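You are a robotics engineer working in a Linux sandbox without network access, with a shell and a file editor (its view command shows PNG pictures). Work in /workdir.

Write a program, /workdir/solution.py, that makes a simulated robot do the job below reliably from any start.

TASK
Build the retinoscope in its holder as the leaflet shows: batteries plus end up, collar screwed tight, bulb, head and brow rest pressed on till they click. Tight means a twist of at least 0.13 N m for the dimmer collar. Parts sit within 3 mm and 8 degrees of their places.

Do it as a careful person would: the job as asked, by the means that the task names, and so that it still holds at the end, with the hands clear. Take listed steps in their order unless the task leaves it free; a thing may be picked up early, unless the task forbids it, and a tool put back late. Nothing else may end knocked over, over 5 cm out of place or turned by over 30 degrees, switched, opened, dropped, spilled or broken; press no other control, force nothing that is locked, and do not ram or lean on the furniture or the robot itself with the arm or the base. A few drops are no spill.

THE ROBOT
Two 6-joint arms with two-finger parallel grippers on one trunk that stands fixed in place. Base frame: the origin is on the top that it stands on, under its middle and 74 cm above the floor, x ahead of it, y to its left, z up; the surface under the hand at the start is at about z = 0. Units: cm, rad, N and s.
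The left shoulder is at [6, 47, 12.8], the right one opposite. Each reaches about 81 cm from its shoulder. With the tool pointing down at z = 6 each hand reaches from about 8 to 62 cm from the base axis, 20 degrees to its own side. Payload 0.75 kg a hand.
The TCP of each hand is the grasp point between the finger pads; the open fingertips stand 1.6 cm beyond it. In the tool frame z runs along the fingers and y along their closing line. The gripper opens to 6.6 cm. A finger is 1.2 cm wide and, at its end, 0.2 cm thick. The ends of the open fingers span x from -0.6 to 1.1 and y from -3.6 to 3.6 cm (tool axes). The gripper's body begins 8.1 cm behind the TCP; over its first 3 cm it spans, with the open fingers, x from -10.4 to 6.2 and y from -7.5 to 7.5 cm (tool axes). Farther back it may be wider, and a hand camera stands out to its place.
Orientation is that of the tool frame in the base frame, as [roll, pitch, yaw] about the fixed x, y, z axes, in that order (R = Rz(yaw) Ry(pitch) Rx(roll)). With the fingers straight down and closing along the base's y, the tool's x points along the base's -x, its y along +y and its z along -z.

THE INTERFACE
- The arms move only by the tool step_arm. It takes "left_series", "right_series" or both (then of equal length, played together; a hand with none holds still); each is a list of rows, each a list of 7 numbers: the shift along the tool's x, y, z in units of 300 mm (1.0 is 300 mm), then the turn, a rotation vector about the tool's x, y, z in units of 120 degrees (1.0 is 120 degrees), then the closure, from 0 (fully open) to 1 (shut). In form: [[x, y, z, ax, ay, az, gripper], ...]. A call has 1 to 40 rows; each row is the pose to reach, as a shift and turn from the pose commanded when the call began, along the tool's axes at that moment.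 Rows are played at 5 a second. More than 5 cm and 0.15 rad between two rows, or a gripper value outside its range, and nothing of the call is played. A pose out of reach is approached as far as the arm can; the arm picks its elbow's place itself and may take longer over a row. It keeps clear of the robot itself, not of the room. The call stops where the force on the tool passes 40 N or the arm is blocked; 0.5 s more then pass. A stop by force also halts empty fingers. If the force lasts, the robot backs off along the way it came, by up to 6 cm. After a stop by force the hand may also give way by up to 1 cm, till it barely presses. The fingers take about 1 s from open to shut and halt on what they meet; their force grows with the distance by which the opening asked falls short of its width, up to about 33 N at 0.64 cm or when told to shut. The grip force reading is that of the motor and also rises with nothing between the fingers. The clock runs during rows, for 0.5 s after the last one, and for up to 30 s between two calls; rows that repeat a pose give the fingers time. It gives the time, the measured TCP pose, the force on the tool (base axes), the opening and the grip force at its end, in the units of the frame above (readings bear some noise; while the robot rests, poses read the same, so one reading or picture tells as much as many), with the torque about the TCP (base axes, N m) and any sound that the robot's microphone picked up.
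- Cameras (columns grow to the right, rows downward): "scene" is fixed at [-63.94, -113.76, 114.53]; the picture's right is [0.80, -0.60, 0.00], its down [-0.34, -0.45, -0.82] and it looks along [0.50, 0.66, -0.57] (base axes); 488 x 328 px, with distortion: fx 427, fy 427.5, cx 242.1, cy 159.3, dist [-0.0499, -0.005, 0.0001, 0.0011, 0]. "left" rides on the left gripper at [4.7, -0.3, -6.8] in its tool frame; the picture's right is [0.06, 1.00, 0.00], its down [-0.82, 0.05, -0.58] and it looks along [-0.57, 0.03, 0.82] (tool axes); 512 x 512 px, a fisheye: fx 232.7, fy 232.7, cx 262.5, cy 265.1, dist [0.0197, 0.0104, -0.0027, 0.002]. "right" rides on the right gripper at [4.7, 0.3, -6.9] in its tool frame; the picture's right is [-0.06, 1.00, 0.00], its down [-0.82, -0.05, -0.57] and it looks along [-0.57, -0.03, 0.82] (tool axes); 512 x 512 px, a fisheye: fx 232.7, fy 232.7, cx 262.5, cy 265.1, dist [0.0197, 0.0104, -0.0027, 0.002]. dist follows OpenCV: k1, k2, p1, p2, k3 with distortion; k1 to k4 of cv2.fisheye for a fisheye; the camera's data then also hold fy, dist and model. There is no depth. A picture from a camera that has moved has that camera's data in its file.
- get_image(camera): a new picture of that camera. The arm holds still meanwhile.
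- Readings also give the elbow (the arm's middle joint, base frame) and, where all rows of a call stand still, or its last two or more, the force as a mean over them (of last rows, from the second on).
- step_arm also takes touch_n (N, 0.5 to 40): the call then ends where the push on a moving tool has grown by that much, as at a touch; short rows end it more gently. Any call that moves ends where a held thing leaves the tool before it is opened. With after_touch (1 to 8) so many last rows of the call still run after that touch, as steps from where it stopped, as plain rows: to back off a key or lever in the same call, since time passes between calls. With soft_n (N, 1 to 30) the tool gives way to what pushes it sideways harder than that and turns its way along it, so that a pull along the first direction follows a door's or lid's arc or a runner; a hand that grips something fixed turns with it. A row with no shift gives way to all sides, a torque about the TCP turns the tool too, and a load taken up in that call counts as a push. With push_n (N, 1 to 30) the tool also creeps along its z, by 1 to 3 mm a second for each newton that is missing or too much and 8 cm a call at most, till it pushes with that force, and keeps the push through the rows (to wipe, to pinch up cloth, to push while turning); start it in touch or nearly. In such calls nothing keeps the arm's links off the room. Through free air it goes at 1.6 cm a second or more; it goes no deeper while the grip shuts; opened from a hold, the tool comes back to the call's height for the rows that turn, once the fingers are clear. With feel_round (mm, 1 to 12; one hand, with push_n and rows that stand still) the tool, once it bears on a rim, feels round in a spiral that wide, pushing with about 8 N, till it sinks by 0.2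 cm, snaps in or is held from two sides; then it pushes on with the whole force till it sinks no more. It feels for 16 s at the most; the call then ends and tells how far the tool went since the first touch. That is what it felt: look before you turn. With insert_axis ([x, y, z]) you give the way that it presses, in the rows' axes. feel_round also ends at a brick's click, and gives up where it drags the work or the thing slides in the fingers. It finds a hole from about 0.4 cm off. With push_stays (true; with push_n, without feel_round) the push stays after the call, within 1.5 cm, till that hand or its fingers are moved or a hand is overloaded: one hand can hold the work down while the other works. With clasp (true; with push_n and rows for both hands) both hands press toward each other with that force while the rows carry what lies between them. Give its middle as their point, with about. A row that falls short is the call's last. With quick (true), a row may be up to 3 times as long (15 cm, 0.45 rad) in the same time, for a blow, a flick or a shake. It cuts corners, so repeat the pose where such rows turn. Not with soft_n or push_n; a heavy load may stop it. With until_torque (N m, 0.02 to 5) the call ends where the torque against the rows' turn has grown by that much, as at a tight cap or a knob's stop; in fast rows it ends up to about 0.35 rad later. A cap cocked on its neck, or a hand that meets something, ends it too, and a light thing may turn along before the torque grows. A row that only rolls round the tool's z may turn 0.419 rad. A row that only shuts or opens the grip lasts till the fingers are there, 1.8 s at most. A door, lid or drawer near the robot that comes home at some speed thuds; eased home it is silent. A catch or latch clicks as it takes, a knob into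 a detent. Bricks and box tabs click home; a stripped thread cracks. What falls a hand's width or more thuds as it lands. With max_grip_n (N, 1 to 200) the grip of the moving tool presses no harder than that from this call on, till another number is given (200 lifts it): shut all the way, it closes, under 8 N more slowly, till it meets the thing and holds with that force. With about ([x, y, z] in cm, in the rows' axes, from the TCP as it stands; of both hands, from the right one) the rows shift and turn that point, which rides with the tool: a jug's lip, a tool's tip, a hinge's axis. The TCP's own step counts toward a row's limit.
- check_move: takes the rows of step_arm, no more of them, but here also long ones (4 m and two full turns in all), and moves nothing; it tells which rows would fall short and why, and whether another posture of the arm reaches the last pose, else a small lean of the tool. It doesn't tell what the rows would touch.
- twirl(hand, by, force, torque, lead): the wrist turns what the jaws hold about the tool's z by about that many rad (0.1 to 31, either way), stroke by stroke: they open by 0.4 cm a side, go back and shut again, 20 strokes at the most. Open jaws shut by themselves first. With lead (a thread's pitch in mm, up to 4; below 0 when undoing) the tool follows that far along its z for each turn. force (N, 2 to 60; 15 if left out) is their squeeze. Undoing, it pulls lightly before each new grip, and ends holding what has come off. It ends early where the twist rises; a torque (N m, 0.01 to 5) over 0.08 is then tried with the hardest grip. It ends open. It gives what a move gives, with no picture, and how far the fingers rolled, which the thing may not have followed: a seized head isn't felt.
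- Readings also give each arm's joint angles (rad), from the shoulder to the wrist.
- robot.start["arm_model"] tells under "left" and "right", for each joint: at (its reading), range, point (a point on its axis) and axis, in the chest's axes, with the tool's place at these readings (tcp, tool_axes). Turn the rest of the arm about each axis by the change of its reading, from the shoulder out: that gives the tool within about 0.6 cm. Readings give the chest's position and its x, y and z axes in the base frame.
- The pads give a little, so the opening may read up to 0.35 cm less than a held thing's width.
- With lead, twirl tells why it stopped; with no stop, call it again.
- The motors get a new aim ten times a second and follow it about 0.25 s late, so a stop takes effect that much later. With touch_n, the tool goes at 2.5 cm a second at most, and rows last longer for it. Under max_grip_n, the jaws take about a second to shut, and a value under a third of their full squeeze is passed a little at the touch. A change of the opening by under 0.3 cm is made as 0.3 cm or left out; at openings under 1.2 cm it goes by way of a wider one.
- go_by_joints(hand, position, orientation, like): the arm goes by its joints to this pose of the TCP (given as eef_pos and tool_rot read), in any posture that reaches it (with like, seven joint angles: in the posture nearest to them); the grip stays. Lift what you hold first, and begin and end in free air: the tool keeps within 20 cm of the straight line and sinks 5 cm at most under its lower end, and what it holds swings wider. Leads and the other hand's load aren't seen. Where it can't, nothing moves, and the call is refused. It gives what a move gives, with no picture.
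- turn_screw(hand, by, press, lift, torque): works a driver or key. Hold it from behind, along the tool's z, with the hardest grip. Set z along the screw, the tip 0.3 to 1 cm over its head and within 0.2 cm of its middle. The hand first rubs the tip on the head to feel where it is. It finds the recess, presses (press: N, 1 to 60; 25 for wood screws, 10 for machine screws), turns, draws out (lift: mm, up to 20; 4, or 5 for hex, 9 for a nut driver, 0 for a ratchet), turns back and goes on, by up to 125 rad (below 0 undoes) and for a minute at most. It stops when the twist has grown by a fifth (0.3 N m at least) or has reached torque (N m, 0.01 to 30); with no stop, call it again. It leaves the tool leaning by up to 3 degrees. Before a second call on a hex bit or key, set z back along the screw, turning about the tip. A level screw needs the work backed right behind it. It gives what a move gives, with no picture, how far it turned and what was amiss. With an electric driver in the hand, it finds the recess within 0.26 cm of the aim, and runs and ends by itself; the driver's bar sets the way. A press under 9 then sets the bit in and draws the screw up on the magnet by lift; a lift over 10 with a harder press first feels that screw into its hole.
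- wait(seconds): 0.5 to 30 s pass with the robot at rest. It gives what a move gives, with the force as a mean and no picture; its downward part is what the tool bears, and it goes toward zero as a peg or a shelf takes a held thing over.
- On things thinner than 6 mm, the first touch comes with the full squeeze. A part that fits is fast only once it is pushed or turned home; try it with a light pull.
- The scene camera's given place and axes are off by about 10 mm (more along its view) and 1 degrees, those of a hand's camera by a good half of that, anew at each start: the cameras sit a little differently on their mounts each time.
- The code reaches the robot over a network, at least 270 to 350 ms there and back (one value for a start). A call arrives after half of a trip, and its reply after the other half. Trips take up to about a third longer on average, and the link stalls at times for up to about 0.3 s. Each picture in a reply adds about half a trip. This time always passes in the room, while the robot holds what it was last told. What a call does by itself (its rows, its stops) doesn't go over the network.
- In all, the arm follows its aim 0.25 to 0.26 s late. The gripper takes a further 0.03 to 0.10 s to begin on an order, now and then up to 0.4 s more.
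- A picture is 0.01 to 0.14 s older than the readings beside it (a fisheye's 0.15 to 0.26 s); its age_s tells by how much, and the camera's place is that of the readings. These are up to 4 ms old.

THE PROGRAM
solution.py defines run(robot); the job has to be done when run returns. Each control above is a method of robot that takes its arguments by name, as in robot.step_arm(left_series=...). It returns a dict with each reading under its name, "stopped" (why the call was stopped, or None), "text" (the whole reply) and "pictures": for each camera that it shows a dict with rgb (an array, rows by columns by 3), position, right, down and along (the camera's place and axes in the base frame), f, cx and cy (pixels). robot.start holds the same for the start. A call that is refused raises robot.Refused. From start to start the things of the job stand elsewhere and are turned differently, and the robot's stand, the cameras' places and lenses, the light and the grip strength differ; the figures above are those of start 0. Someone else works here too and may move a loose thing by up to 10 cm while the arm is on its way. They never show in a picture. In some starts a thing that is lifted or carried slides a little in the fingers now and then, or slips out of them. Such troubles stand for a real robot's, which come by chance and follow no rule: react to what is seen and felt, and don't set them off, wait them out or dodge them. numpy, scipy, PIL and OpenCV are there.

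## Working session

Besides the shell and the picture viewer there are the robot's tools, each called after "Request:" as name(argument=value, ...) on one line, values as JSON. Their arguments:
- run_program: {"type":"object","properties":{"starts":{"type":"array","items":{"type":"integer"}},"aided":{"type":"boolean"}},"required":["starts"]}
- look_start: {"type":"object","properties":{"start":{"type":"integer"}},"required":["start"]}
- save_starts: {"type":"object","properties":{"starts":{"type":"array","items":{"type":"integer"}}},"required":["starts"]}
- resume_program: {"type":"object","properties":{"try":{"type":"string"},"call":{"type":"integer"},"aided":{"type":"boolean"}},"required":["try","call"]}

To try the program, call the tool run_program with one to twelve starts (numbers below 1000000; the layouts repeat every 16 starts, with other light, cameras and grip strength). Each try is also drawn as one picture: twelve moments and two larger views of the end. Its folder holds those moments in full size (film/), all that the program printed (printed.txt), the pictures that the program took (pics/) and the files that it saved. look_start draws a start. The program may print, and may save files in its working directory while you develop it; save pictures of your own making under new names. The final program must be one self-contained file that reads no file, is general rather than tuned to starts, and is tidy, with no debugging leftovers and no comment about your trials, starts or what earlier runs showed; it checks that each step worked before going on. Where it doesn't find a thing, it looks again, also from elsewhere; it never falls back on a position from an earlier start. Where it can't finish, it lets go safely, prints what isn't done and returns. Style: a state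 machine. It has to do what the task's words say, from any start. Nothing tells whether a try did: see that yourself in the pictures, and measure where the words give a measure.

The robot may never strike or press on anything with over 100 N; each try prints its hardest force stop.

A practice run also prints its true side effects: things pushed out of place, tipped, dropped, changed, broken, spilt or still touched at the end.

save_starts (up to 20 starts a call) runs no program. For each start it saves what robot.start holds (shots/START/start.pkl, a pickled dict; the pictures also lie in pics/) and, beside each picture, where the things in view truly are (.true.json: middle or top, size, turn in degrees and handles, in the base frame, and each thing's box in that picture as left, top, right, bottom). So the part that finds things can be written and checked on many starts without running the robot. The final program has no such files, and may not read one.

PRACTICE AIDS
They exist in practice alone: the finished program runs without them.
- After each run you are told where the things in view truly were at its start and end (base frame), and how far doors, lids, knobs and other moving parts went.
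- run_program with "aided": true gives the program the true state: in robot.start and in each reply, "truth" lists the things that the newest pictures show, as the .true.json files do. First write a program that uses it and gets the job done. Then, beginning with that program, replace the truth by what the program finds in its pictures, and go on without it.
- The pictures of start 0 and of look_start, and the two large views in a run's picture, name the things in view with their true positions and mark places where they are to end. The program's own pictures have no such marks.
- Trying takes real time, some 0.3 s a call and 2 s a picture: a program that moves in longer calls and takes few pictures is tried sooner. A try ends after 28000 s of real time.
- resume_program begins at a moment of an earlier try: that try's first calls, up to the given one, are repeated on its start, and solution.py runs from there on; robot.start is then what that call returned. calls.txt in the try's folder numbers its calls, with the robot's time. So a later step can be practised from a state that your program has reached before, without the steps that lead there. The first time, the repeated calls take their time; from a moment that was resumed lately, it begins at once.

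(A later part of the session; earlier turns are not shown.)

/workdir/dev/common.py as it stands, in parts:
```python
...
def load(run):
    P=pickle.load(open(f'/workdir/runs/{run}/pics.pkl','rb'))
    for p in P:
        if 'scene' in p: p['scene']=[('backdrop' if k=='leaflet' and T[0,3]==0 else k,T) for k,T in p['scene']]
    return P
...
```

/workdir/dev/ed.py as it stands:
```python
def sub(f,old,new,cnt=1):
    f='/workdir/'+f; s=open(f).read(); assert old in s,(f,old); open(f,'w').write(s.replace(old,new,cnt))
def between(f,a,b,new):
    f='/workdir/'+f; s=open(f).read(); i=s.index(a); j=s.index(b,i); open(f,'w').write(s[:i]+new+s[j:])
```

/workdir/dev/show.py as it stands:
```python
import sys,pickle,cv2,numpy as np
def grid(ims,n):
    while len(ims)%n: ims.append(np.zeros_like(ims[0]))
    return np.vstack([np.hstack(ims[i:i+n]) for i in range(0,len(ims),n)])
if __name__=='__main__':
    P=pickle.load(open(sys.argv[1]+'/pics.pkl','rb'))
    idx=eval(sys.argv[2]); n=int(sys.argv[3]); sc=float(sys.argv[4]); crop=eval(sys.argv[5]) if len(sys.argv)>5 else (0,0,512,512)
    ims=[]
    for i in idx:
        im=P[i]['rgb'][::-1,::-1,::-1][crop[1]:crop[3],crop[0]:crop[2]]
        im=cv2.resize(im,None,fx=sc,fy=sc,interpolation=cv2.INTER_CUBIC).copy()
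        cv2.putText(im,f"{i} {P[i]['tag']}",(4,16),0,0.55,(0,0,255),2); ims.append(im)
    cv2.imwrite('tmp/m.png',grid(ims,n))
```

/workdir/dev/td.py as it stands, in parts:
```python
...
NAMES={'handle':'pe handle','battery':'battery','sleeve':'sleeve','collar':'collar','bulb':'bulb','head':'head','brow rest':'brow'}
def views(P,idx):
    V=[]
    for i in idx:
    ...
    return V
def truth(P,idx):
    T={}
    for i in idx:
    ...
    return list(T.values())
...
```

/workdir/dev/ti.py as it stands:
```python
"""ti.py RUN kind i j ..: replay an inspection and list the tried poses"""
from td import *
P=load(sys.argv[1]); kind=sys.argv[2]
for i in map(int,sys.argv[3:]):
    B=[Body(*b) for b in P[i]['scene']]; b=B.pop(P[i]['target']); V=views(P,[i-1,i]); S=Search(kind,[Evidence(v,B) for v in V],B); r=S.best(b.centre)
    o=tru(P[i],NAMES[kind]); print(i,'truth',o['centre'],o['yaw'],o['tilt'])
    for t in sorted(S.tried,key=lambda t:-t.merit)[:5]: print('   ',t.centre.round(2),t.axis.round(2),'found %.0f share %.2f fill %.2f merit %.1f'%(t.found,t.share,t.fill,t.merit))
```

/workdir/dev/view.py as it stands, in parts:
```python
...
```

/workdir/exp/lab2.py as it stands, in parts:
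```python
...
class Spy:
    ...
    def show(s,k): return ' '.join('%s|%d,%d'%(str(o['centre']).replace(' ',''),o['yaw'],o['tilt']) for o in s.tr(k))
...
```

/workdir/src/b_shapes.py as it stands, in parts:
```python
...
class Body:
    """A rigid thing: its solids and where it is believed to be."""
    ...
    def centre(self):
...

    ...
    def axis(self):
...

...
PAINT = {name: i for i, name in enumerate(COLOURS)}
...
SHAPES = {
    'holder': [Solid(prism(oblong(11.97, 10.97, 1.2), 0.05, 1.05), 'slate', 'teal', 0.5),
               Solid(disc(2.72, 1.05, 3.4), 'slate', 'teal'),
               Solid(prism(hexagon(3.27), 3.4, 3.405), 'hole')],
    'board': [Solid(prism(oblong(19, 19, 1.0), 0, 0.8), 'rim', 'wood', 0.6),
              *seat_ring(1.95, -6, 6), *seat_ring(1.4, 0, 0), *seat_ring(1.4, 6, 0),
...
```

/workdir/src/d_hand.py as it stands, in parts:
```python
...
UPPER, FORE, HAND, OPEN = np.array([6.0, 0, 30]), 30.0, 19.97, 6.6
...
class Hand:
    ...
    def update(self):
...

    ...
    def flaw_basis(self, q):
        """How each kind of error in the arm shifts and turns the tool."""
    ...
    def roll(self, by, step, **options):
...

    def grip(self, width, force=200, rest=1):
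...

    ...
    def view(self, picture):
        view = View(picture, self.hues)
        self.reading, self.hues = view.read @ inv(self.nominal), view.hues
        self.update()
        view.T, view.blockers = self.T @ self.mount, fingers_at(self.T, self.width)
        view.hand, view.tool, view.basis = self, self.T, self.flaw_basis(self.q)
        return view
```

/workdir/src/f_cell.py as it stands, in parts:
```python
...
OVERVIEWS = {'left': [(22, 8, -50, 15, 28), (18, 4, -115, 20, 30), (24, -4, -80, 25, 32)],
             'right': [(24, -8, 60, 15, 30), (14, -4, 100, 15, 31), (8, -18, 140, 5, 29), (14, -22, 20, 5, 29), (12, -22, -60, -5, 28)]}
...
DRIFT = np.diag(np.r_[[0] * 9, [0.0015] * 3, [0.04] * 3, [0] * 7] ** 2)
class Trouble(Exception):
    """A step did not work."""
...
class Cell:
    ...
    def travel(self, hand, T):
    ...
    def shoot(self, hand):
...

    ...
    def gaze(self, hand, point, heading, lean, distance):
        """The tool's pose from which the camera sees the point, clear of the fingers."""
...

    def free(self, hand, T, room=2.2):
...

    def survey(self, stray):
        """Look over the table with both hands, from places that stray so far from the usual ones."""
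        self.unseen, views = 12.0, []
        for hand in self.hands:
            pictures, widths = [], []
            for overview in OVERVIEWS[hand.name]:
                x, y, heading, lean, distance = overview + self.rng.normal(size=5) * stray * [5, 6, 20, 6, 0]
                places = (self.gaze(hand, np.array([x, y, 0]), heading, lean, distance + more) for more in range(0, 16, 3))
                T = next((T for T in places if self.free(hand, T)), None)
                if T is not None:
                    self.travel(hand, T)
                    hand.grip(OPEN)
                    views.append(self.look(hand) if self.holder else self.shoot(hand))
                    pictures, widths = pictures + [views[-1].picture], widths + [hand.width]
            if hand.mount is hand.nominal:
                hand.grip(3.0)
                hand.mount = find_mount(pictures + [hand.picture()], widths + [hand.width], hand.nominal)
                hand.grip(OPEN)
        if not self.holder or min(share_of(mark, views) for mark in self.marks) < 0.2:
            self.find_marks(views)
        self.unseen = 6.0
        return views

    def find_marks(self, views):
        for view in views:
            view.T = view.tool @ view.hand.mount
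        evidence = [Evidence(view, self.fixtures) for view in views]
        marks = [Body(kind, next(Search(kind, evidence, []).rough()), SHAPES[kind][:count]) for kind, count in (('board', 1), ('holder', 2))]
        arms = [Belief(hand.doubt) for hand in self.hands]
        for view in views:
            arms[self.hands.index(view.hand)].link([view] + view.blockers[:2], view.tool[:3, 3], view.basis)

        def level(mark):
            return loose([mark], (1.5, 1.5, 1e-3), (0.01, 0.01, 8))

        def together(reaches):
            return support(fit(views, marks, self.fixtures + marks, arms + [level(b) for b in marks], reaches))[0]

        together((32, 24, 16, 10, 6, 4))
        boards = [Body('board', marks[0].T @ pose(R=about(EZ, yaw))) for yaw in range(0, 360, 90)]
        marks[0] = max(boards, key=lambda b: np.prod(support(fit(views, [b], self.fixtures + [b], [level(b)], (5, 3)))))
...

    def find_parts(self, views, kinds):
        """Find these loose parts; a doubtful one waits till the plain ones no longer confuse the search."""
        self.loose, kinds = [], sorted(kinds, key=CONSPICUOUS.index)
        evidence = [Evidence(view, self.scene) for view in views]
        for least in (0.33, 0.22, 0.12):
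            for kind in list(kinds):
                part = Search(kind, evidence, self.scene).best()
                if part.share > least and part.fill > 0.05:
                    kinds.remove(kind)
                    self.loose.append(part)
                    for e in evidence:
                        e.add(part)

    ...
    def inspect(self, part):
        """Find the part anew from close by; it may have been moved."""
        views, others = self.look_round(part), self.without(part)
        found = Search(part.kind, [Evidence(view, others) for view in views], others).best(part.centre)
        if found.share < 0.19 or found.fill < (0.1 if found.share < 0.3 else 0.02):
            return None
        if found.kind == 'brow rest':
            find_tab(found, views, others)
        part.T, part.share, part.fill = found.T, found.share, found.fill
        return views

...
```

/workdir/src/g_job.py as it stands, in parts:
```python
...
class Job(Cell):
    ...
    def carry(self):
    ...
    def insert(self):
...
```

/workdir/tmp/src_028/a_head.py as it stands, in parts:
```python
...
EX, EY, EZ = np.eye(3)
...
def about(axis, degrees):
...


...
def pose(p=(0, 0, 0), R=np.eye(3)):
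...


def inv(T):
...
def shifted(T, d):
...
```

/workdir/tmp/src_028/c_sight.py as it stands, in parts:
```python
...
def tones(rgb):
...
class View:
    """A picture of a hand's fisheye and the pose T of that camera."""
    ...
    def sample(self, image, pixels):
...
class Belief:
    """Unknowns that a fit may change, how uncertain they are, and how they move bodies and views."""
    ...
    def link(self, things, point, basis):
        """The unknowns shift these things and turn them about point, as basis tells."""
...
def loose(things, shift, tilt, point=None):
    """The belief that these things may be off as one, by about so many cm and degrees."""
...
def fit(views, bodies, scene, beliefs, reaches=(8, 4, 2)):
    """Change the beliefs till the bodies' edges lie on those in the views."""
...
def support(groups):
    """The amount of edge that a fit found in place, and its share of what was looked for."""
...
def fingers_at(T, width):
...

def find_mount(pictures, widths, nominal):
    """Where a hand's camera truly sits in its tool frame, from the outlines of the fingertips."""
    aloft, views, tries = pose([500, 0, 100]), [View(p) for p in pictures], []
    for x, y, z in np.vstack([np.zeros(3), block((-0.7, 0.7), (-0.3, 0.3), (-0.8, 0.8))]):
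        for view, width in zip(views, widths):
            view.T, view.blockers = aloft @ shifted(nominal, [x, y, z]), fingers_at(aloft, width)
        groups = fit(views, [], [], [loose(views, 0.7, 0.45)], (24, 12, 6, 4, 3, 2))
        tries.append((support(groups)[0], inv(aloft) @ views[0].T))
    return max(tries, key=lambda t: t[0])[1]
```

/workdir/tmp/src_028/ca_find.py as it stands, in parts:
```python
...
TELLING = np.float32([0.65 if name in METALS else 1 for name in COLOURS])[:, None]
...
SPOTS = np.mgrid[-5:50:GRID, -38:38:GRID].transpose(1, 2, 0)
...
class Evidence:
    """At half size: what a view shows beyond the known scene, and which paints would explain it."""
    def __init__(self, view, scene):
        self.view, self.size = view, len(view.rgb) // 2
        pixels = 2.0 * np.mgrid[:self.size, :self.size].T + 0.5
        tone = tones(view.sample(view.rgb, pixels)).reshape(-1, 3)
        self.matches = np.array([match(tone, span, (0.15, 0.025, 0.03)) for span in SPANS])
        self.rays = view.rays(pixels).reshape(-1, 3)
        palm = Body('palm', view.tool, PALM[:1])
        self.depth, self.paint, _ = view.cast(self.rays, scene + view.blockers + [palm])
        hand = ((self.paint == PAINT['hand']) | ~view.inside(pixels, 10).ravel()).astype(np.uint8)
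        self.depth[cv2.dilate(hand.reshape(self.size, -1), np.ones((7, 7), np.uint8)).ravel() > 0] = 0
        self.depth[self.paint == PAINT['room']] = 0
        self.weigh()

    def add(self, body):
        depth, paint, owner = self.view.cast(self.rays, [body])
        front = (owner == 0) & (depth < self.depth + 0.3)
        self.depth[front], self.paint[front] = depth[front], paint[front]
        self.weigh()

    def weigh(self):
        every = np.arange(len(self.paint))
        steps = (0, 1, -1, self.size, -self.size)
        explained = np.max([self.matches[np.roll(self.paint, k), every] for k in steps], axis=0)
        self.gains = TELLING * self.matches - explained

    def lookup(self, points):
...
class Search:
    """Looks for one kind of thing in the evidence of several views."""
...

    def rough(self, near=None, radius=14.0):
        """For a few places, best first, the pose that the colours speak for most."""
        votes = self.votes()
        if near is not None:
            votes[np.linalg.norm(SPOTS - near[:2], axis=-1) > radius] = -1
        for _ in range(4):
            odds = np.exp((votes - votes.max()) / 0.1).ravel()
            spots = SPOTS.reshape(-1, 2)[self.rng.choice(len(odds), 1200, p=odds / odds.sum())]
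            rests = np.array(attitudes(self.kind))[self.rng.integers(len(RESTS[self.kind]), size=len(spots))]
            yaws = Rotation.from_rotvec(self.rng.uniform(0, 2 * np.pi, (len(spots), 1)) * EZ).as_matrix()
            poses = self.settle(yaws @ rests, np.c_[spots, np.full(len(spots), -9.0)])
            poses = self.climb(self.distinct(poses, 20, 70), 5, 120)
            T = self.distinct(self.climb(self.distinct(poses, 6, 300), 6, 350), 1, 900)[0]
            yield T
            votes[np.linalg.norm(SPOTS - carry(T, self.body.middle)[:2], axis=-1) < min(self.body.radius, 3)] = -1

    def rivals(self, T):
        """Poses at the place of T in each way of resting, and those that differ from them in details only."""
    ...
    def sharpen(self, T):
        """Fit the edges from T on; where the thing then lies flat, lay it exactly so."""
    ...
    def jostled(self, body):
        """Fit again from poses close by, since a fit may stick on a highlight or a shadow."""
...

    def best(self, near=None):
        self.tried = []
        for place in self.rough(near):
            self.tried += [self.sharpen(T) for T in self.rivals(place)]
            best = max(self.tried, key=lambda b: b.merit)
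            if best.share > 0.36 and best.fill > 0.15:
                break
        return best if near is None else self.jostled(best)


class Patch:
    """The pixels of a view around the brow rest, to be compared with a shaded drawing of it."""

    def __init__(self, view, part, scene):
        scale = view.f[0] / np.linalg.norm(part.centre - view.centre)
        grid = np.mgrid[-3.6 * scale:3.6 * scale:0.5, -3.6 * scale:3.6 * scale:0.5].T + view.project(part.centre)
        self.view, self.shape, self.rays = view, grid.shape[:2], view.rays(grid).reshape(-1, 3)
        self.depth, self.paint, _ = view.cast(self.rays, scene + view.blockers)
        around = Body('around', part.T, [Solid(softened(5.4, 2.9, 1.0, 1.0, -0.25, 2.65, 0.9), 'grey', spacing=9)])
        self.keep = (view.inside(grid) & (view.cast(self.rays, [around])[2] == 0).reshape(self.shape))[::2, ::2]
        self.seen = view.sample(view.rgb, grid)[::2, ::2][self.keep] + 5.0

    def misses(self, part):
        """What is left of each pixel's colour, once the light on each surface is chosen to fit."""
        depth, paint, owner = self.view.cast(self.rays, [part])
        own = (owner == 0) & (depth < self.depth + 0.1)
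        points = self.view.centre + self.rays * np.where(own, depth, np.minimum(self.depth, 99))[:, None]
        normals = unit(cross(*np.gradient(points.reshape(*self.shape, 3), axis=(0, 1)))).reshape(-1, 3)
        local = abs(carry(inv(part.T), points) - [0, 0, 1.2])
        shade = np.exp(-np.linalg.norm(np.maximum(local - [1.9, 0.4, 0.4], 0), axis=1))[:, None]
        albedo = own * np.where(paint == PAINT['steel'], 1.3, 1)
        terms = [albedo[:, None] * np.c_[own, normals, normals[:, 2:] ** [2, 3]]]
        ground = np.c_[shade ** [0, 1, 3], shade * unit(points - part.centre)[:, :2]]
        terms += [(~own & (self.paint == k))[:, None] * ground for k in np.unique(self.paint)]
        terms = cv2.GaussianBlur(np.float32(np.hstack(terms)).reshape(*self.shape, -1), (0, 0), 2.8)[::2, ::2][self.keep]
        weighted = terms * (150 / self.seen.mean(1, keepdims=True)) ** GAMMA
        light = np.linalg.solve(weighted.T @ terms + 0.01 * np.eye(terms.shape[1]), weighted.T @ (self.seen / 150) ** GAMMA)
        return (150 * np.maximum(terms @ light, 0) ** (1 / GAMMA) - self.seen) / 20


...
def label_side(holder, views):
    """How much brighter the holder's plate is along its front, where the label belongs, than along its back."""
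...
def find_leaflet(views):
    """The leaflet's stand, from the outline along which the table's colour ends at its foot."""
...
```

```bash
cd /workdir/dev; export OMP_NUM_THREADS=1 OPENBLAS_NUM_THREADS=1; cd ..; cat dev/common.py | head -60; cat dev/td.py; python3 dev/view.py 028_start8 "13,14,15,16,17,18,19,20,21,22,23,24" 256 400 4 a "(256,256)"
```

```text
import glob,pickle,sys,time,os
sys.path.insert(0,'/workdir/dev')
from show import grid
def source(parts='abc'):
    return ''.join(open(f).read() for f in sorted(glob.glob('/workdir/src/*.py')) if os.path.basename(f)[0] in parts)
def load(run):
    P=pickle.load(open(f'/workdir/runs/{run}/pics.pkl','rb'))
    for p in P:
        if 'scene' in p: p['scene']=[('backdrop' if k=='leaflet' and T[0,3]==0 else k,T) for k,T in p['scene']]
    return P
def tru(p,name,k=0): return [o for o in p['truth'] if name in o['name']][k]
def overlay(view,groups,centre=None,half=256,size=512,rgb=None,found=False):
    import numpy as np,cv2
    c=np.array([255.5,255.5]) if centre is None else np.array(centre); s=size/(2*half)
    M=np.array([[-s,0,s*c[0]+size/2],[0,-s,s*c[1]+size/2]])
    im=cv2.warpAffine(np.clip(view.rgb,0,255).astype(np.uint8)[:,:,::-1].copy(),M,(size,size),flags=cv2.INTER_CUBIC)
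    for g in groups:
        if g.view is view:
            X=g.points@g.body.T[:3,:3].T+g.body.T[:3,3]
            for i,p in enumerate(view.project(X)):
                q=M@np.r_[p,1]; t=1 if g.trust is None else g.trust[i]
                cv2.circle(im,(int(q[0]*16),int(q[1]*16)),20,(0,255,0) if t>0.3 else (0,0,255),-1,cv2.LINE_AA,4)
    return im
def wire(im,view,bodies,centre=None,half=256,size=512,col=(0,255,255)):
    import numpy as np,cv2
    c=np.array([255.5,255.5]) if centre is None else np.array(centre); s=size/(2*half)
    M=np.array([[-s,0,s*c[0]+size/2],[0,-s,s*c[1]+size/2]])
    for b in bodies:
        eye=(view.T[:3,3]-b.T[:3,3])@b.T[:3,:3]
        for so in b.solids:
            for p in view.project(so.points[so.outline(eye)]@b.T[:3,:3].T+b.T[:3,3]):
                q=M@np.r_[p,1]; cv2.circle(im,(int(q[0]*16),int(q[1]*16)),12,col,-1,cv2.LINE_AA,4)
    return im
"""td.py s|i [kind] N..: offline detector test on recorded survey (s) / inspection (i) views"""
from common import *
exec(source('abcdef'))
np.set_printoptions(linewidth=200,suppress=True,precision=2)
NAMES={'handle':'pe handle','battery':'battery','sleeve':'sleeve','collar':'collar','bulb':'bulb','head':'head','brow rest':'brow'}
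def views(P,idx):
    V=[]
    for i in idx:
        p=P[i]; v=View(p); v.T=p['T']; v.tool=p['T']@inv(p['mount']); v.blockers=fingers_at(v.tool,p['width']); V.append(v)
    return V
def truth(P,idx):
    T={}
    for i in idx:
        for o in P[i]['truth'] or []: T[o['name'],tuple(o['centre'])]=o
    return list(T.values())
def gauge(P):
    T=truth(P,range(8)); B=[Body(*b) for b in P[7]['scene'] if b[0] in('board','holder')]
    O=[[o for o in T if n in o['name']][0] for n in('board','holder')]
    a=np.array([b.centre for b in B]); b=np.array([o['centre'] for o in O]); yaw=wrap(heading_of(b[1]-b[0])-heading_of(a[1]-a[0]))
    return turned(pose((b[0]-a[0])*[1,1,0]),about(EZ,yaw),b[0])
def check(b,T,G,fine=True):
    O=[o for o in T if NAMES[b.kind] in o['name']]
    if not O: return ' %s?'%b.kind
    c=carry(G,b.centre); o=min(O,key=lambda o:np.linalg.norm(c-o['centre'])); d=np.linalg.norm(c-o['centre']); t=angle(b.axis,EZ)
    dt=min(abs(t-o['tilt']),abs(180-t-o['tilt'])) if b.kind=='sleeve' else abs(t-o['tilt']); dy=wrap(heading_of((G@b.T)[:3,0])-o['yaw'],360/FOLDS.get(b.kind,1e9))
    bad=d>0.3 or dt>4 or abs(dy)>4 and abs(b.T[2,0])<0.5 and (b.kind!='handle' or t<20) or b.share<0.28 if fine else d>1.0 or b.share<0.25
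    return ' %s d%.1f t%d/%d dy%d (%.2f %.2f) |'%(b.kind,d,t,o['tilt'],dy,b.share,b.fill) if bad else ''
def runs(args): return [g[5:] for a in args for g in (sorted(glob.glob('runs/02[123]_start'+a)) if a.isdigit() else ['runs/'+a])]
if __name__=='__main__':
  kinds=[a for a in sys.argv[2:] if a in NAMES]
  for run in runs([a for a in sys.argv[2:] if a not in NAMES]):
    P=load(run); G=gauge(P); t=time.time(); out=''; LAY=[]
    if sys.argv[1]=='s':
        c=Cell.__new__(Cell); B=[Body(*b) for b in P[7]['scene']]; c.fixtures=B[:2]; c.board,c.holder=B[2:4]; c.stack=[]
        c.find_parts(views(P,range(8)),['battery']+list(CONSPICUOUS)); out=''.join(check(b,truth(P,range(8)),G,False) for b in c.loose)+' n=%d'%len(c.loose)
    else:
        for i in range(9,len(P),2):
            if 'target' not in P[i]: continue
            B=[Body(*b) for b in P[i]['scene']]; b=B.pop(P[i]['target'])
            if kinds and b.kind not in kinds: continue
            V=views(P,[i-1,i]); b=Search(b.kind,[Evidence(v,B) for v in V],B).best(b.centre)
            if b.kind=='brow rest': find_tab(b,V,B)
            LAY.append(b); out+=check(b,truth(P,[i-1,i]),G)
    print(run[4:],'%.0fs'%(time.time()-t),out,flush=True)
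```

View /workdir/tmp/m.png

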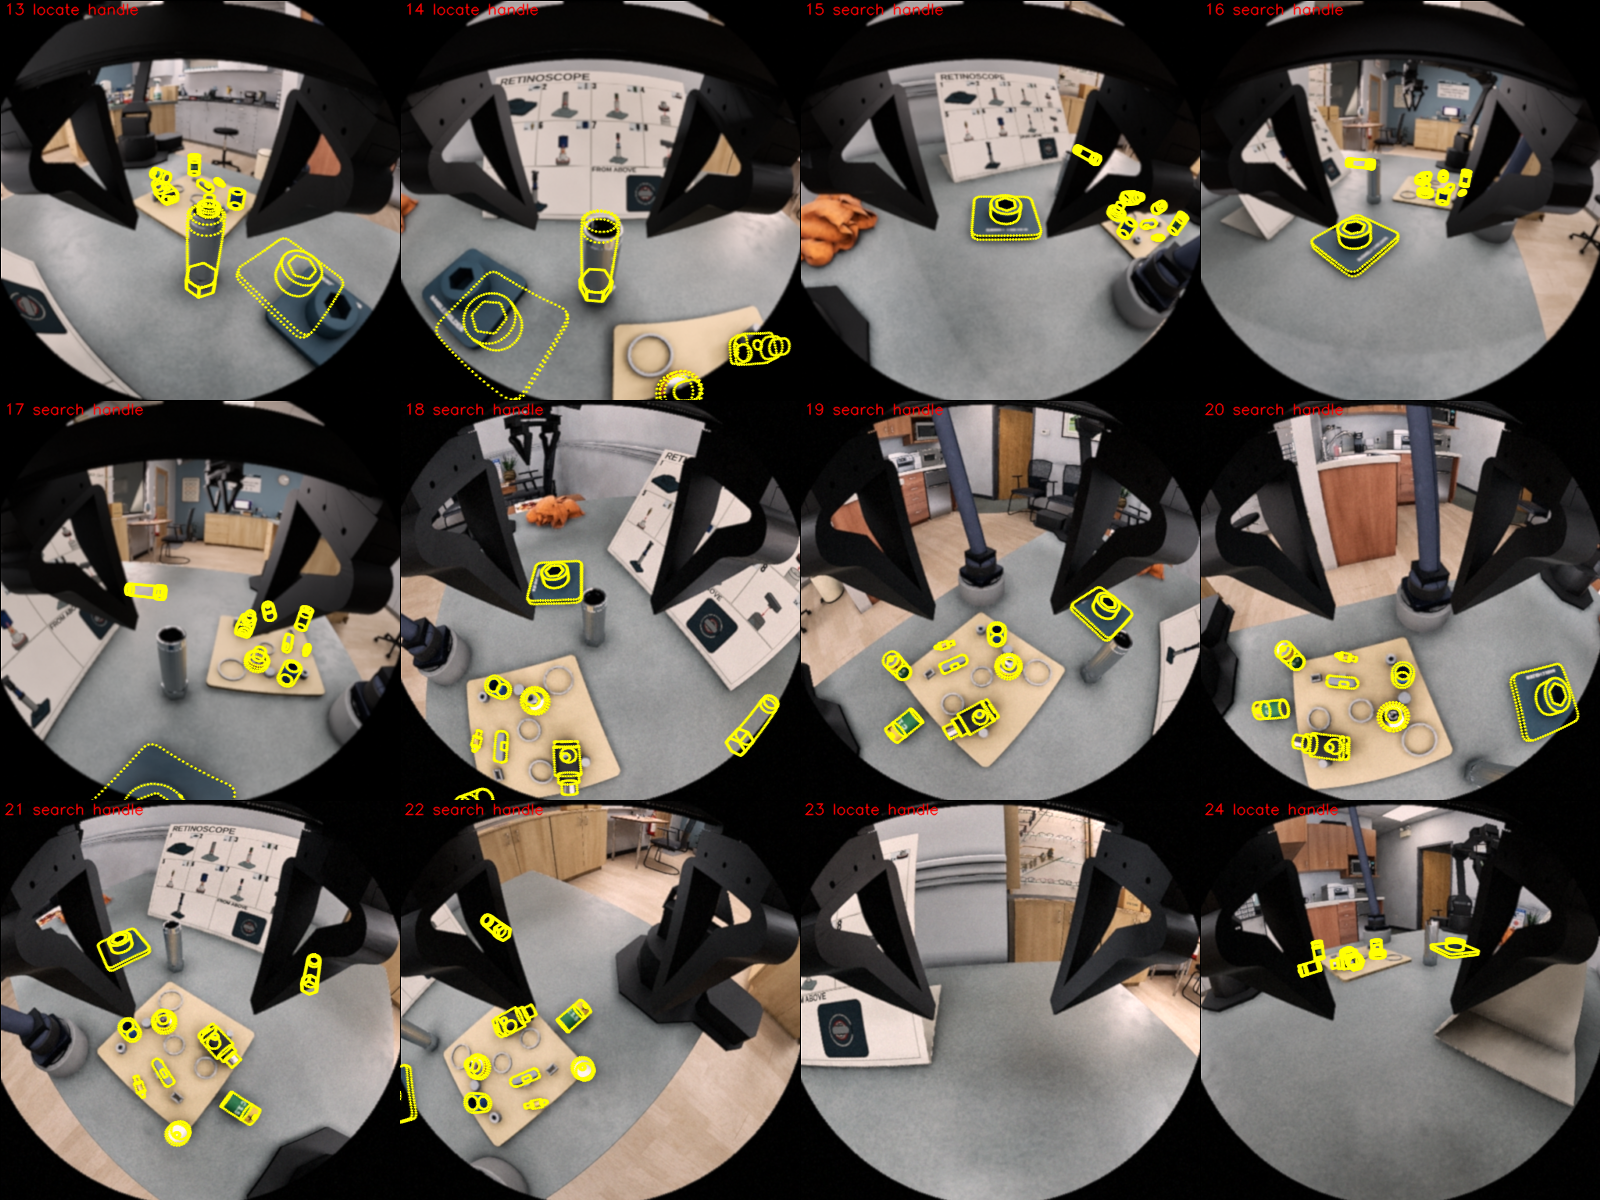

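```bash
cd /workdir; export OMP_NUM_THREADS=1 OPENBLAS_NUM_THREADS=1; cat > dev/tlev.py <<'E'
from td import *
ims=[]
for run,idx in (('028_start8',(13,14,17,18,19,21)),('028_start7',(1,3,5)),('028_start4',(1,3,5)),('028_start11',(1,3,5)),('028_start13',(1,3,5))):
    P=load(run)
    for i in idx:
        v=views(P,[i])[0]; B=[Body(*b) for b in P[i]['scene'] if b[0] not in NAMES]; e=Evidence(v,B); n=e.size
        pixels = 2.0 * np.mgrid[:n, :n].T + 0.5; tone=tones(v.sample(v.rgb,pixels))[...,0]
        m=(e.matches[PAINT['table']]*(e.paint==PAINT['table'])*(e.depth>0)).reshape(n,n).astype(np.float32)
        for k in range(2):
            w=m if k==0 else m*np.exp(-0.5*(dev/0.1)**2)
            dev=tone-cv2.GaussianBlur(w*tone,(0,0),10)/(cv2.GaussianBlur(w,(0,0),10)+1e-6)
        im=np.uint8(np.clip(128+dev*300,0,255))*(m>0.3); ims.append(np.dstack([im]*3))
cv2.imwrite('tmp/m.png',grid(ims,6))
E
python3 dev/tlev.py
```

```text
(no output)
```

View /workdir/tmp/m.png

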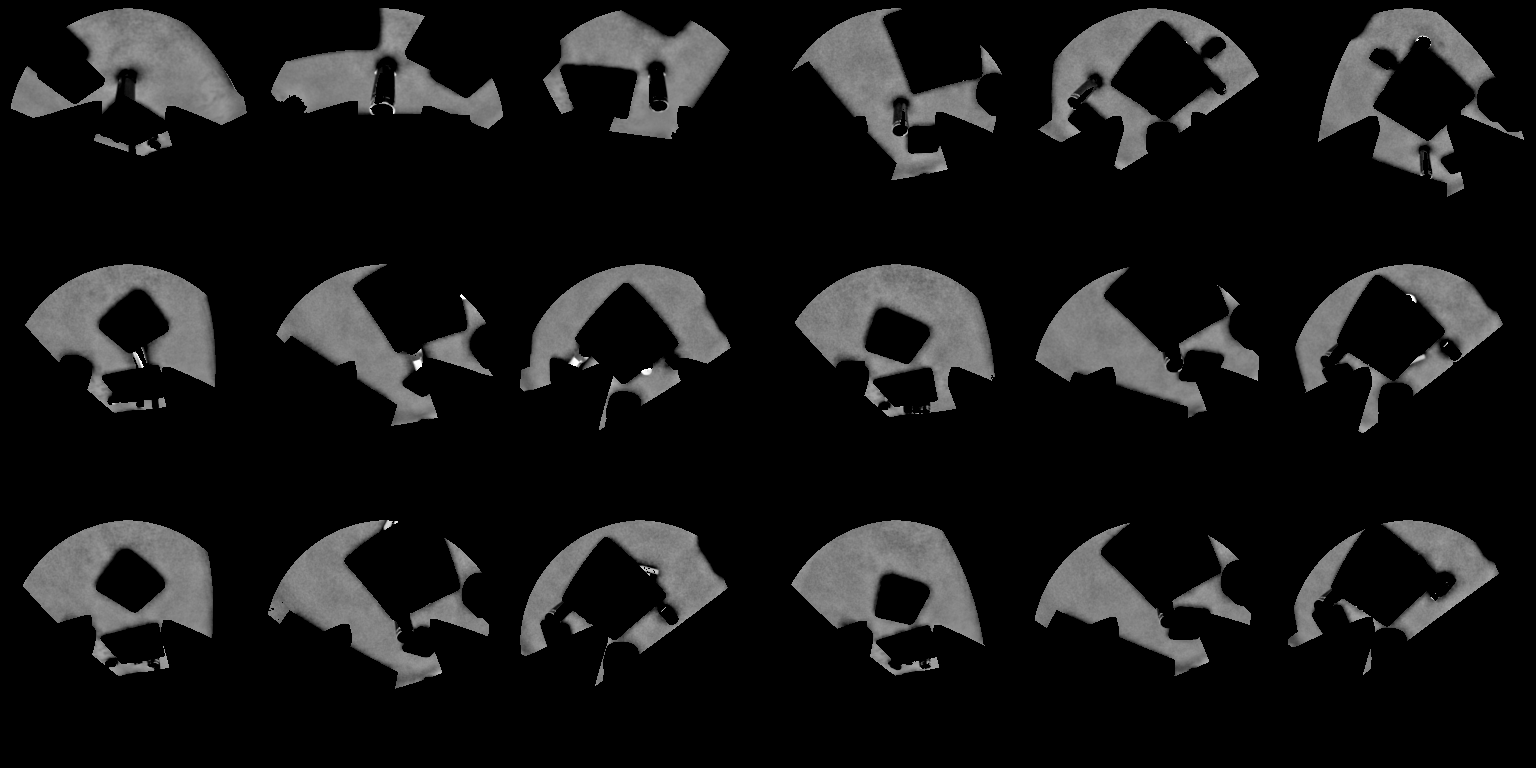

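```bash
cd /workdir; export OMP_NUM_THREADS=1 OPENBLAS_NUM_THREADS=1; cat dev/mkcases.py dev/tha.py dev/two.sh; python3 - <<'E'
import sys; sys.path.insert(0,'dev')
from ed import *
sub('src/ca_find.py',"""        self.depth[self.paint == PAINT['room']] = 0
        self.weigh()
""","""        self.depth[self.paint == PAINT['room']] = 0
        self.matches[PAINT['table']] *= self.evenness(tone[:, 0])
        self.weigh()

    def evenness(self, light):
        \"\"\"How well each pixel's brightness agrees with that of the table around it; metal mirrors the table, but darker.\"\"\"
        def blurred(values):
            return cv2.GaussianBlur(values.reshape(self.size, -1), (0, 0), 12).ravel()

        bare, even = self.matches[PAINT['table']] * (self.paint == PAINT['table']) * (self.depth > 0), 1.0
        for slack in (0.1, 0.25):
            level = blurred(bare * even * light) / (blurred(bare * even) + 1e-9)
            even = np.exp(-0.5 * (np.maximum(abs(light - level) - slack, 0) / 0.12) ** 2)
        return even
""")
E
cat > dev/t8.py.new <<'E'
E
rm dev/t8.py.new
cat > dev/tsu.py <<'E'
"""tsu.py RUN i0 i1 kind: replay a survey search for one kind"""
from td import *
P=load(sys.argv[1]); idx=range(int(sys.argv[2]),int(sys.argv[3])+1); kind=sys.argv[4]
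B=[Body(*b) for b in P[idx[-1]]['scene'] if b[0]!=kind]; V=views(P,idx); t=time.time(); S=Search(kind,[Evidence(v,B) for v in V],B); r=S.best()
print([ (o['centre'],o['tilt']) for o in truth(P,idx) if NAMES[kind] in o['name']],time.time()-t)
for t in sorted(S.tried,key=lambda t:-t.merit)[:5]: print('   ',t.centre.round(2),t.axis.round(2),'found %.0f share %.2f fill %.2f merit %.1f'%(t.found,t.share,t.fill,t.merit))
E
python3 dev/tsu.py 028_start8 15 22 handle; python3 dev/ti.py 028_start8 handle 9 14 24
```

```text
"""collect inspection pairs of one kind into tmp/cases_KIND.pkl"""
from td import *
kind=sys.argv[1]; out=[]
for d in sorted(glob.glob('runs/0[2-9][0-9]_start*')):
    if int(d[5:8])<21 or not os.path.exists(d+'/pics.pkl'): continue
    P=load(d[5:])
    if len(P)<10 or not P[7].get('truth') or 'scene' not in P[7]: continue
    try: G=gauge(P)
    except Exception as e: print(d,e); continue
    i=9
    while i<len(P):
        p=P[i]; ok=p.get('target') is not None and p['scene'][p['target']][0]==kind and P[i-1].get('target')==p['target'] and p['tag']==P[i-1]['tag'] and p['tag'].split()[0] not in('search','pick','carry','insert','check','press','screw')
        O=[o for q in P[i-1:i+1] for o in q['truth'] or [] if NAMES[kind] in o['name']]
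        if ok and O: out.append(dict(name='%s:%d'%(d[5:].replace('start',''),i),P=P[i-1:i+1],G=G,o=O[-1])); i+=1
        i+=1
pickle.dump(out,open('tmp/cases_%s.pkl'%kind,'wb')); print(len(out),[(c['name'],c['o']['tilt']) for c in out])
"""tha.py half(0/1) [l|s]: handle inspection test"""
from td import *
C=pickle.load(open('tmp/cases_handle.pkl','rb')); mode=sys.argv[2]
C=[c for c in C if (c['o']['tilt']>20)==(mode=='l')][int(sys.argv[1])::2]
for c in C:
    P=c['P']; B=[Body(*b) for b in P[1]['scene']]; b=B.pop(P[1]['target']); B=[x for x in B if x.kind!='leaflet' or 'noleaf' not in sys.argv]; V=views(P,[0,1]); S=Search('handle',[Evidence(v,B) for v in V],B); r=S.best(b.centre); o=c['o']
    e=carry(c['G'],r.centre)-o['centre']; al=e@r.axis; rival=max([t.merit for t in S.tried if t.axis@r.axis<-0.9]+[0])
    print('%-10s'%c['name'],'al%5.2f pe%.2f'%(al,np.linalg.norm(e-al*r.axis)),'t%d/%d'%(angle(r.axis,EZ),o['tilt']),'h%4d'%heading_of(r.axis) if mode=='l' else 'dy%3d'%wrap(heading_of((c['G']@r.T)[:3,0])-o['yaw'],60),'sh%.2f f%.2f m%d/%d'%(r.share,r.fill,r.merit,rival),flush=True)
#!/bin/bash
# two.sh script args: runs halves 0 and 1 in parallel, sorted output
export OMP_NUM_THREADS=1 OPENBLAS_NUM_THREADS=1; s=$1; shift
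python3 dev/$s 0 "$@" > tmp/h0.txt 2>&1 & python3 dev/$s 1 "$@" > tmp/h1.txt 2>&1; wait; cat tmp/h0.txt tmp/h1.txt | sort -V
[([27.7, -3.4, 5.4], 0)] 1.6543757915496826
    [27.29 -3.28  5.37] [ 0. -0.  1.] found 156 share 0.47 fill 0.26 merit 104.0
    [27.26 -3.31  5.38] [-0. -0. -1.] found 93 share 0.35 fill 0.22 merit 57.5
9 truth [28.8, -0.5, 1.6] 156.0 90
    [28.12 -0.27  1.58] [0.35 0.94 0.  ] found 67 share 0.33 fill 0.29 merit 64.2
    [27.81 -0.22  1.6 ] [ 0.28  0.96 -0.  ] found 54 share 0.27 fill 0.29 merit 55.7
    [27.54  0.04  1.01] [0.39 0.92 0.01] found 55 share 0.28 fill 0.26 merit 44.1
    [27.89 -0.37  1.26] [-0.19 -0.98  0.  ] found 47 share 0.22 fill 0.29 merit 43.4
    [27.99 -0.27  1.63] [-0.32 -0.95 -0.  ] found 54 share 0.25 fill 0.26 merit 43.2
14 truth [27.7, -3.4, 5.4] -2.0 0
    [20.05  3.85  2.65] [-0.96  0.3   0.  ] found 18 share 0.12 fill 0.48 merit 37.0
    [19.27  2.87  2.65] [-1.    0.04  0.  ] found 8 share 0.06 fill 0.53 merit 34.8
    [21.51  2.55  2.73] [-0.97 -0.18  0.15] found 11 share 0.06 fill 0.41 merit 32.5
    [20.82  2.92  2.64] [-0.99  0.11  0.  ] found 11 share 0.07 fill 0.43 merit 32.3
    [20.11  3.83  2.65] [ 0.95 -0.3   0.  ] found 16 share 0.10 fill 0.43 merit 31.0
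24 truth [27.7, -3.4, 5.4] -2.0 0
    [ 20.89 -10.15   6.  ] [ 0.22 -0.13 -0.97] found 13 share 0.28 fill 0.10 merit 4.7
    [ 12.98 -18.56   2.8 ] [-0.66  0.75 -0.02] found 8 share 0.35 fill 0.11 merit 4.0
    [ 20.93 -10.01   5.93] [-0.21  0.15  0.97] found 11 share 0.25 fill 0.13 merit 3.8
    [20.86 -9.99  2.68] [-0.89  0.45 -0.03] found 10 share 0.30 fill 0.05 merit 3.5
    [ 12.94 -18.33   2.39] [-1.    0.06 -0.  ] found 7 share 0.33 fill 0.07 merit 2.9
```

```bash
cd /workdir; export OMP_NUM_THREADS=1 OPENBLAS_NUM_THREADS=1; python3 - <<'E'
import sys; sys.path.insert(0,'dev')
from ed import *
sub('src/ca_find.py',"""        explained = np.max([self.matches[np.roll(self.paint, k), every] for k in steps], axis=0)
        self.gains = TELLING * self.matches - explained
""","""        explained = [self.matches[np.roll(self.paint, k), every] for k in steps]
        self.gains = TELLING * self.matches - np.max(explained + [0.65 * self.matches[PAINT['table']]], axis=0)
""")
between('src/ca_find.py',"    def rough(self, near=None","            spots = SPOTS","""    def rough(self, near=None):
        \"\"\"For a few places, best first, the pose that the colours speak for most; the first place is one close to near.\"\"\"
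        votes = self.votes()
        away = 0 if near is None else np.linalg.norm(SPOTS - near[:2], axis=-1)
        for radius in (3, 14, 14, 14, 14):
            merits = np.where(away < radius, votes, -1)
            odds = np.exp((merits - merits.max()) / 0.1).ravel()
""")
between('src/ca_find.py',"    def best(self, near=None):","class Patch:","""    def best(self, expected=None):
        \"\"\"The thing as the views show it best, anywhere or around the pose at which it is expected.\"\"\"
        self.tried = [] if expected is None else [self.sharpen(expected)]
        for place in self.rough(None if expected is None else carry(expected, self.body.middle)):
            self.tried += [self.sharpen(T) for T in self.rivals(place)]
            best = max(self.tried, key=lambda b: b.merit)
            if best.share > 0.36 and best.fill > 0.15 and best.found > 20:
                break
        return best if expected is None else self.jostled(best)


""")
sub('src/f_cell.py',".best(part.centre)",".best(part.T)")
for f in ('dev/td.py','dev/ti.py','dev/tha.py'): sub(f,'.best(b.centre)','.best(b.T)')
E
grep -l "best(b.centre\|best(part.centre" dev/*.py; cat > dev/tfo.py <<'E'
"""found/share/fill statistics of recorded inspections"""
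from td import *
import re
E
python3 dev/ti.py 028_start8 handle 9 14 24; grep -h "found 0" runs/02[78]_*/printed.txt | awk '{print $4,$2,$3}' | sort | awk '{a[$1]=a[$1]" "$2"/"$3} END{for(k in a)print k,a[k]}' | cut -c1-400
```

```text
dev/tb.py
dev/tl.py
9 truth [28.8, -0.5, 1.6] 156.0 90
    [28.26 -0.29  1.41] [ 0.4   0.92 -0.04] found 86 share 0.40 fill 0.29 merit 78.7
    [28.09 -0.27  1.59] [0.34 0.94 0.  ] found 68 share 0.33 fill 0.29 merit 64.1
    [28.08 -0.3   1.62] [-0.3  -0.95 -0.  ] found 57 share 0.27 fill 0.29 merit 48.6
14 truth [27.7, -3.4, 5.4] -2.0 0
    [27.31 -3.31  5.35] [-0.  0.  1.] found 101 share 0.42 fill 0.25 merit 69.4
    [27.4  -3.28  5.4 ] [-0.  0.  1.] found 82 share 0.35 fill 0.26 merit 53.6
    [27.41 -3.28  5.4 ] [-0. -0. -1.] found 55 share 0.29 fill 0.13 merit 28.4
24 truth [27.7, -3.4, 5.4] -2.0 0
    [20.61 -9.84  6.42] [-0.01 -0.05 -1.  ] found 13 share 0.29 fill 0.13 merit 5.3
    [ 13.63 -17.57   1.64] [-0.96  0.29 -0.05] found 7 share 0.51 fill 0.12 merit 4.7
    [18.86 -8.14  2.24] [-0.85  0.52 -0.05] found 9 share 0.28 fill 0.16 merit 4.2
    [ 22.07 -11.64   6.28] [ 0.13 -0.24  0.96] found 12 share 0.25 fill 0.14 merit 3.9
    [20.08 -9.7   2.39] [-0.83  0.55  0.  ] found 10 share 0.30 fill 0.12 merit 3.6
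battery  0.31/0.16 0.36/0.64 0.36/0.78 0.37/0.64 0.37/0.64 0.37/0.71 0.37/0.73 0.37/0.74 0.38/0.55 0.39/0.48 0.39/0.63 0.40/0.64 0.40/0.71 0.40/0.72 0.40/0.73 0.41/0.43 0.41/0.72 0.42/0.62 0.44/0.74 0.47/0.75 0.48/0.70 0.48/0.71 0.49/0.74 0.50/0.69 0.52/0.60 0.52/0.64 0.52/0.72 0.52/0.79 0.53/0.75 0.54/0.63 0.54/0.63 0.54/0.68 0.54/0.72 0.54/0.79 0.55/0.57 0.55/0.67 0.55/0.67 0.56/0.73 0.56/0.74 0
brow  0.31/0.57 0.34/0.38 0.37/0.37 0.38/0.62 0.39/0.37 0.40/0.49 0.41/0.38 0.41/0.46 0.41/0.60 0.42/0.41 0.42/0.45 0.42/0.54 0.43/0.30 0.44/0.49 0.45/0.68 0.47/0.44 0.47/0.60 0.48/0.45 0.48/0.71 0.49/0.71 0.50/0.67 0.50/0.67 0.50/0.68 0.50/0.68 0.50/0.69 0.50/0.71 0.51/0.68 0.51/0.69 0.51/0.69 0.51/0.70 0.51/0.70 0.51/0.72 0.52/0.68
bulb  0.31/0.58 0.35/0.66 0.37/0.72 0.38/0.62 0.40/0.28 0.40/0.55 0.41/0.21 0.41/0.29 0.41/0.50 0.42/0.59 0.44/0.44 0.44/0.46 0.45/0.54 0.45/0.67 0.46/0.45 0.47/0.34 0.47/0.52 0.47/0.61
head  0.38/0.40 0.40/0.35 0.42/0.34 0.42/0.36 0.42/0.36 0.42/0.37 0.42/0.47 0.43/0.59 0.44/0.48 0.44/0.53 0.45/0.40 0.48/0.49 0.48/0.56 0.50/0.51 0.50/0.55 0.50/0.59 0.51/0.38 0.53/0.37 0.54/0.55 0.58/0.53
handle  0.19/0.15 0.20/0.32 0.20/0.35 0.26/0.17 0.28/0.16 0.31/0.32 0.31/0.40 0.32/0.35 0.32/0.38 0.35/0.24 0.37/0.25 0.37/0.35 0.40/0.17 0.42/0.30 0.46/0.12 0.48/0.33 0.49/0.10 0.51/0.20 0.52/0.08 0.52/0.22 0.53/0.18 0.54/0.19 0.55/0.26 0.55/0.27 0.56/0.21 0.57/0.25 0.58/0.22 0.61/0.21 0.63/0.20
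sleeve  0.34/0.51 0.36/0.72 0.41/0.52 0.42/0.68 0.43/0.53 0.43/0.54 0.43/0.56 0.44/0.58 0.46/0.57 0.47/0.54 0.47/0.54 0.51/0.58 0.51/0.58 0.52/0.55
collar  0.33/0.42 0.34/0.43 0.34/0.48 0.35/0.43 0.35/0.44 0.35/0.52 0.36/0.42 0.36/0.44 0.36/0.47 0.37/0.38 0.37/0.44 0.38/0.43 0.38/0.44 0.45/0.48
```

```bash
cd /workdir; export OMP_NUM_THREADS=1 OPENBLAS_NUM_THREADS=1; python3 - <<'E'
import sys; sys.path.insert(0,'dev')
from ed import *
between('src/f_cell.py',"    def survey(self, stray):","    def find_parts(self",'''    def survey(self, stray):
        """Look over the table with each empty hand, from places that stray so far from the usual ones."""
        self.unseen, views = 12.0, []
        for hand in [hand for hand in self.hands if not hand.load]:
            for overview in OVERVIEWS[hand.name]:
                x, y, heading, lean, distance = overview + self.rng.normal(size=5) * stray * [5, 6, 20, 6, 0]
                places = (self.gaze(hand, np.array([x, y, 0]), heading, lean, distance + more) for more in range(0, 16, 3))
                T = next((T for T in places if self.free(hand, T)), None)
                if T is not None:
                    self.travel(hand, T)
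                    hand.grip(OPEN)
                    views.append(self.shoot(hand))
            if hand.mount is hand.nominal:
                hand.grip(3.0)
                hand.mount = find_mount([view for view in views if view.hand is hand] + [self.shoot(hand)], hand.nominal)
                hand.grip(OPEN)
        if not (self.holder and self.find_marks(views, afresh=False) or self.find_marks(views, afresh=True)):
            raise Trouble('the board and the holder are not both seen')
        self.fixtures[1], self.unseen = find_leaflet(views), 6.0
        return views

    def find_marks(self, views, afresh):
        """Fit the board, the holder and the arms' errors to the views; tells whether both things show."""
        arms = [Belief(hand.doubt + DRIFT) for hand in self.hands]
        for view in views:
            view.T, view.blockers[:2] = view.tool @ view.hand.mount, fingers_at(view.tool, view.width)
            arms[self.hands.index(view.hand)].link([view] + view.blockers[:2], view.tool[:3, 3], view.basis)

        def level(mark):
            return loose([mark], (1.5, 1.5, 1e-3), (0.01, 0.01, 8))

        def together(reaches):
            return support(fit(views, marks, self.fixtures + marks, arms + [level(b) for b in marks], reaches))[0]

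        if afresh:
            evidence = [Evidence(view, self.fixtures) for view in views]
            marks = [Body(kind, next(Search(kind, evidence, []).rough()), SHAPES[kind][:count])
                     for kind, count in (('board', 1), ('holder', 2))]
            together((32, 24, 16, 10, 6, 4))
            boards = [Body('board', marks[0].T @ pose(R=about(EZ, yaw))) for yaw in range(0, 360, 90)]
            marks[0] = max(boards, key=lambda b: np.prod(support(fit(views, [b], self.fixtures + [b], [level(b)], (5, 3)))))
            holders = []
            for yaw in (0, 90):
                marks[1] = Body('holder', marks[1].T @ pose(R=about(EZ, yaw)))
                holders.append((together((16, 10, 6, 4, 3)), marks[1]))
            marks[1] = max(holders, key=lambda h: h[0])[1]
        else:
            marks = [Body(mark.kind, mark.T) for mark in self.marks]
        together((16, 10, 6, 4))
        shakes = [loose([view] + view.blockers[:2], 0.04, 0.1, view.tool[:3, 3]) for view in views]
        groups = fit(views, marks, self.fixtures + marks, arms + shakes + [level(b) for b in marks], (5, 3, 2))
        self.shares = [support([g for g in groups if g.body is mark])[1] for mark in marks]
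        if min(self.shares) < (0.2 if afresh else 0.3):
            return False
        if afresh and label_side(marks[1], views) < 0:
            marks[1].T = marks[1].T @ pose(R=about(EZ, 180))
        for hand, arm in zip(self.hands, arms):
            hand.flaws, hand.doubt = hand.flaws + arm.moved, arm.doubt
            hand.update()
        for part in self.stack:
            part.T = marks[1].T @ inv(self.holder.T) @ part.T
        self.board, self.holder = marks
        return True

''')
sub('src/d_hand.py',"view.hand, view.tool, view.basis = self, self.T, self.flaw_basis(self.q)","view.hand, view.tool, view.width, view.basis = self, self.T, self.width, self.flaw_basis(self.q)")
between('src/c_sight.py',"def find_mount(","    for x, y, z in","""def find_mount(shots, nominal):
    \"\"\"Where a hand's camera truly sits in its tool frame, from the outlines of the fingertips.\"\"\"
    aloft, views, tries = pose([500, 0, 100]), [View(shot.picture) for shot in shots], []
""")
sub('src/c_sight.py',"""        for view, width in zip(views, widths):
            view.T, view.blockers = aloft @ shifted(nominal, [x, y, z]), fingers_at(aloft, width)""","""        for view, shot in zip(views, shots):
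            view.T, view.blockers = aloft @ shifted(nominal, [x, y, z]), fingers_at(aloft, shot.width)""")
E
cat dev/tk.py; grep -n "find_mount\|find_marks" dev/*.py exp/lab4.py | cut -c1-120
```

```text
"""tk.py N..: find_marks on recorded surveys"""
from common import *
exec(source('abcdef'))
class R: pass
for a in sys.argv[1:]:
  for g in sorted(glob.glob('runs/0[2-9]?_start'+a)):
    if int(g[5:8])<21 or not os.path.exists(g+'/pics.pkl'): continue
    P=load(g[5:])[:8]; r=R(); r.start=pickle.load(open('shots/%d/start.pkl'%(int(a)%16),'rb')); c=Cell(r); V=[]; t=time.time()
    for p in P:
        h=c.hands[p['hand']=='right']; h.mount=p['mount']; v=View(p); v.hand,v.tool,v.basis=h,p['tool'],h.flaw_basis(p['q']); v.blockers=fingers_at(v.tool,p['width']); V.append(v)
    T={o['name']:o for p in P for o in p['truth']}
    try:
        c.find_marks(V); G=fit(V,c.marks,c.scene,[loose([c.board],0.01,0.01),loose([c.holder],0.01,0.01)],(2,))
        print(g[5:],'%.0fs'%(time.time()-t),*['%s dy%.1f %.2f'%(np.round(b.centre-T[n]['centre'],2),wrap(heading_of(b.T[:3,0])-T[n]['yaw']),support([x for x in G if x.body is b])[1]) for b,n in zip(c.marks,('retinoscope board','handle holder'))],flush=True)
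    except Trouble as e: print(g,e)
dev/cal.py:16:        ok=[p for p in S if p['width']>1][:5]; h.mount=find_mount(ok,[p['width'] for p in ok],h.nominal)
dev/t4.py:18:    N=NOM[S[0]['hand']]; T=find_mount(S,[p['width'] for p in S],N); M[k]=np.r_[T[:3,3]-N[:3,3],turn_vector(
dev/t7.py:11:        M=find_mount([S[i] for i in (0,1,2,3)],[S[i]['width'] for i in (0,1,2,3)],N)
dev/tk.py:1:"""tk.py N..: find_marks on recorded surveys"""
dev/tk.py:13:        c.find_marks(V); G=fit(V,c.marks,c.scene,[loose([c.board],0.01,0.01),loose([c.holder],0.01,0.01)],(
exp/lab4.py:52:    def find_marks(s,W):
exp/lab4.py:53:        try: super().find_marks(W)
exp/lab4.py:74:    def find_mounted(s,part,W):
exp/lab4.py:75:        r=super().find_mounted(part,W); s.keep(W); print('  mounted %.2f z%.2f aside %.2f'%(r,s.height(),
```

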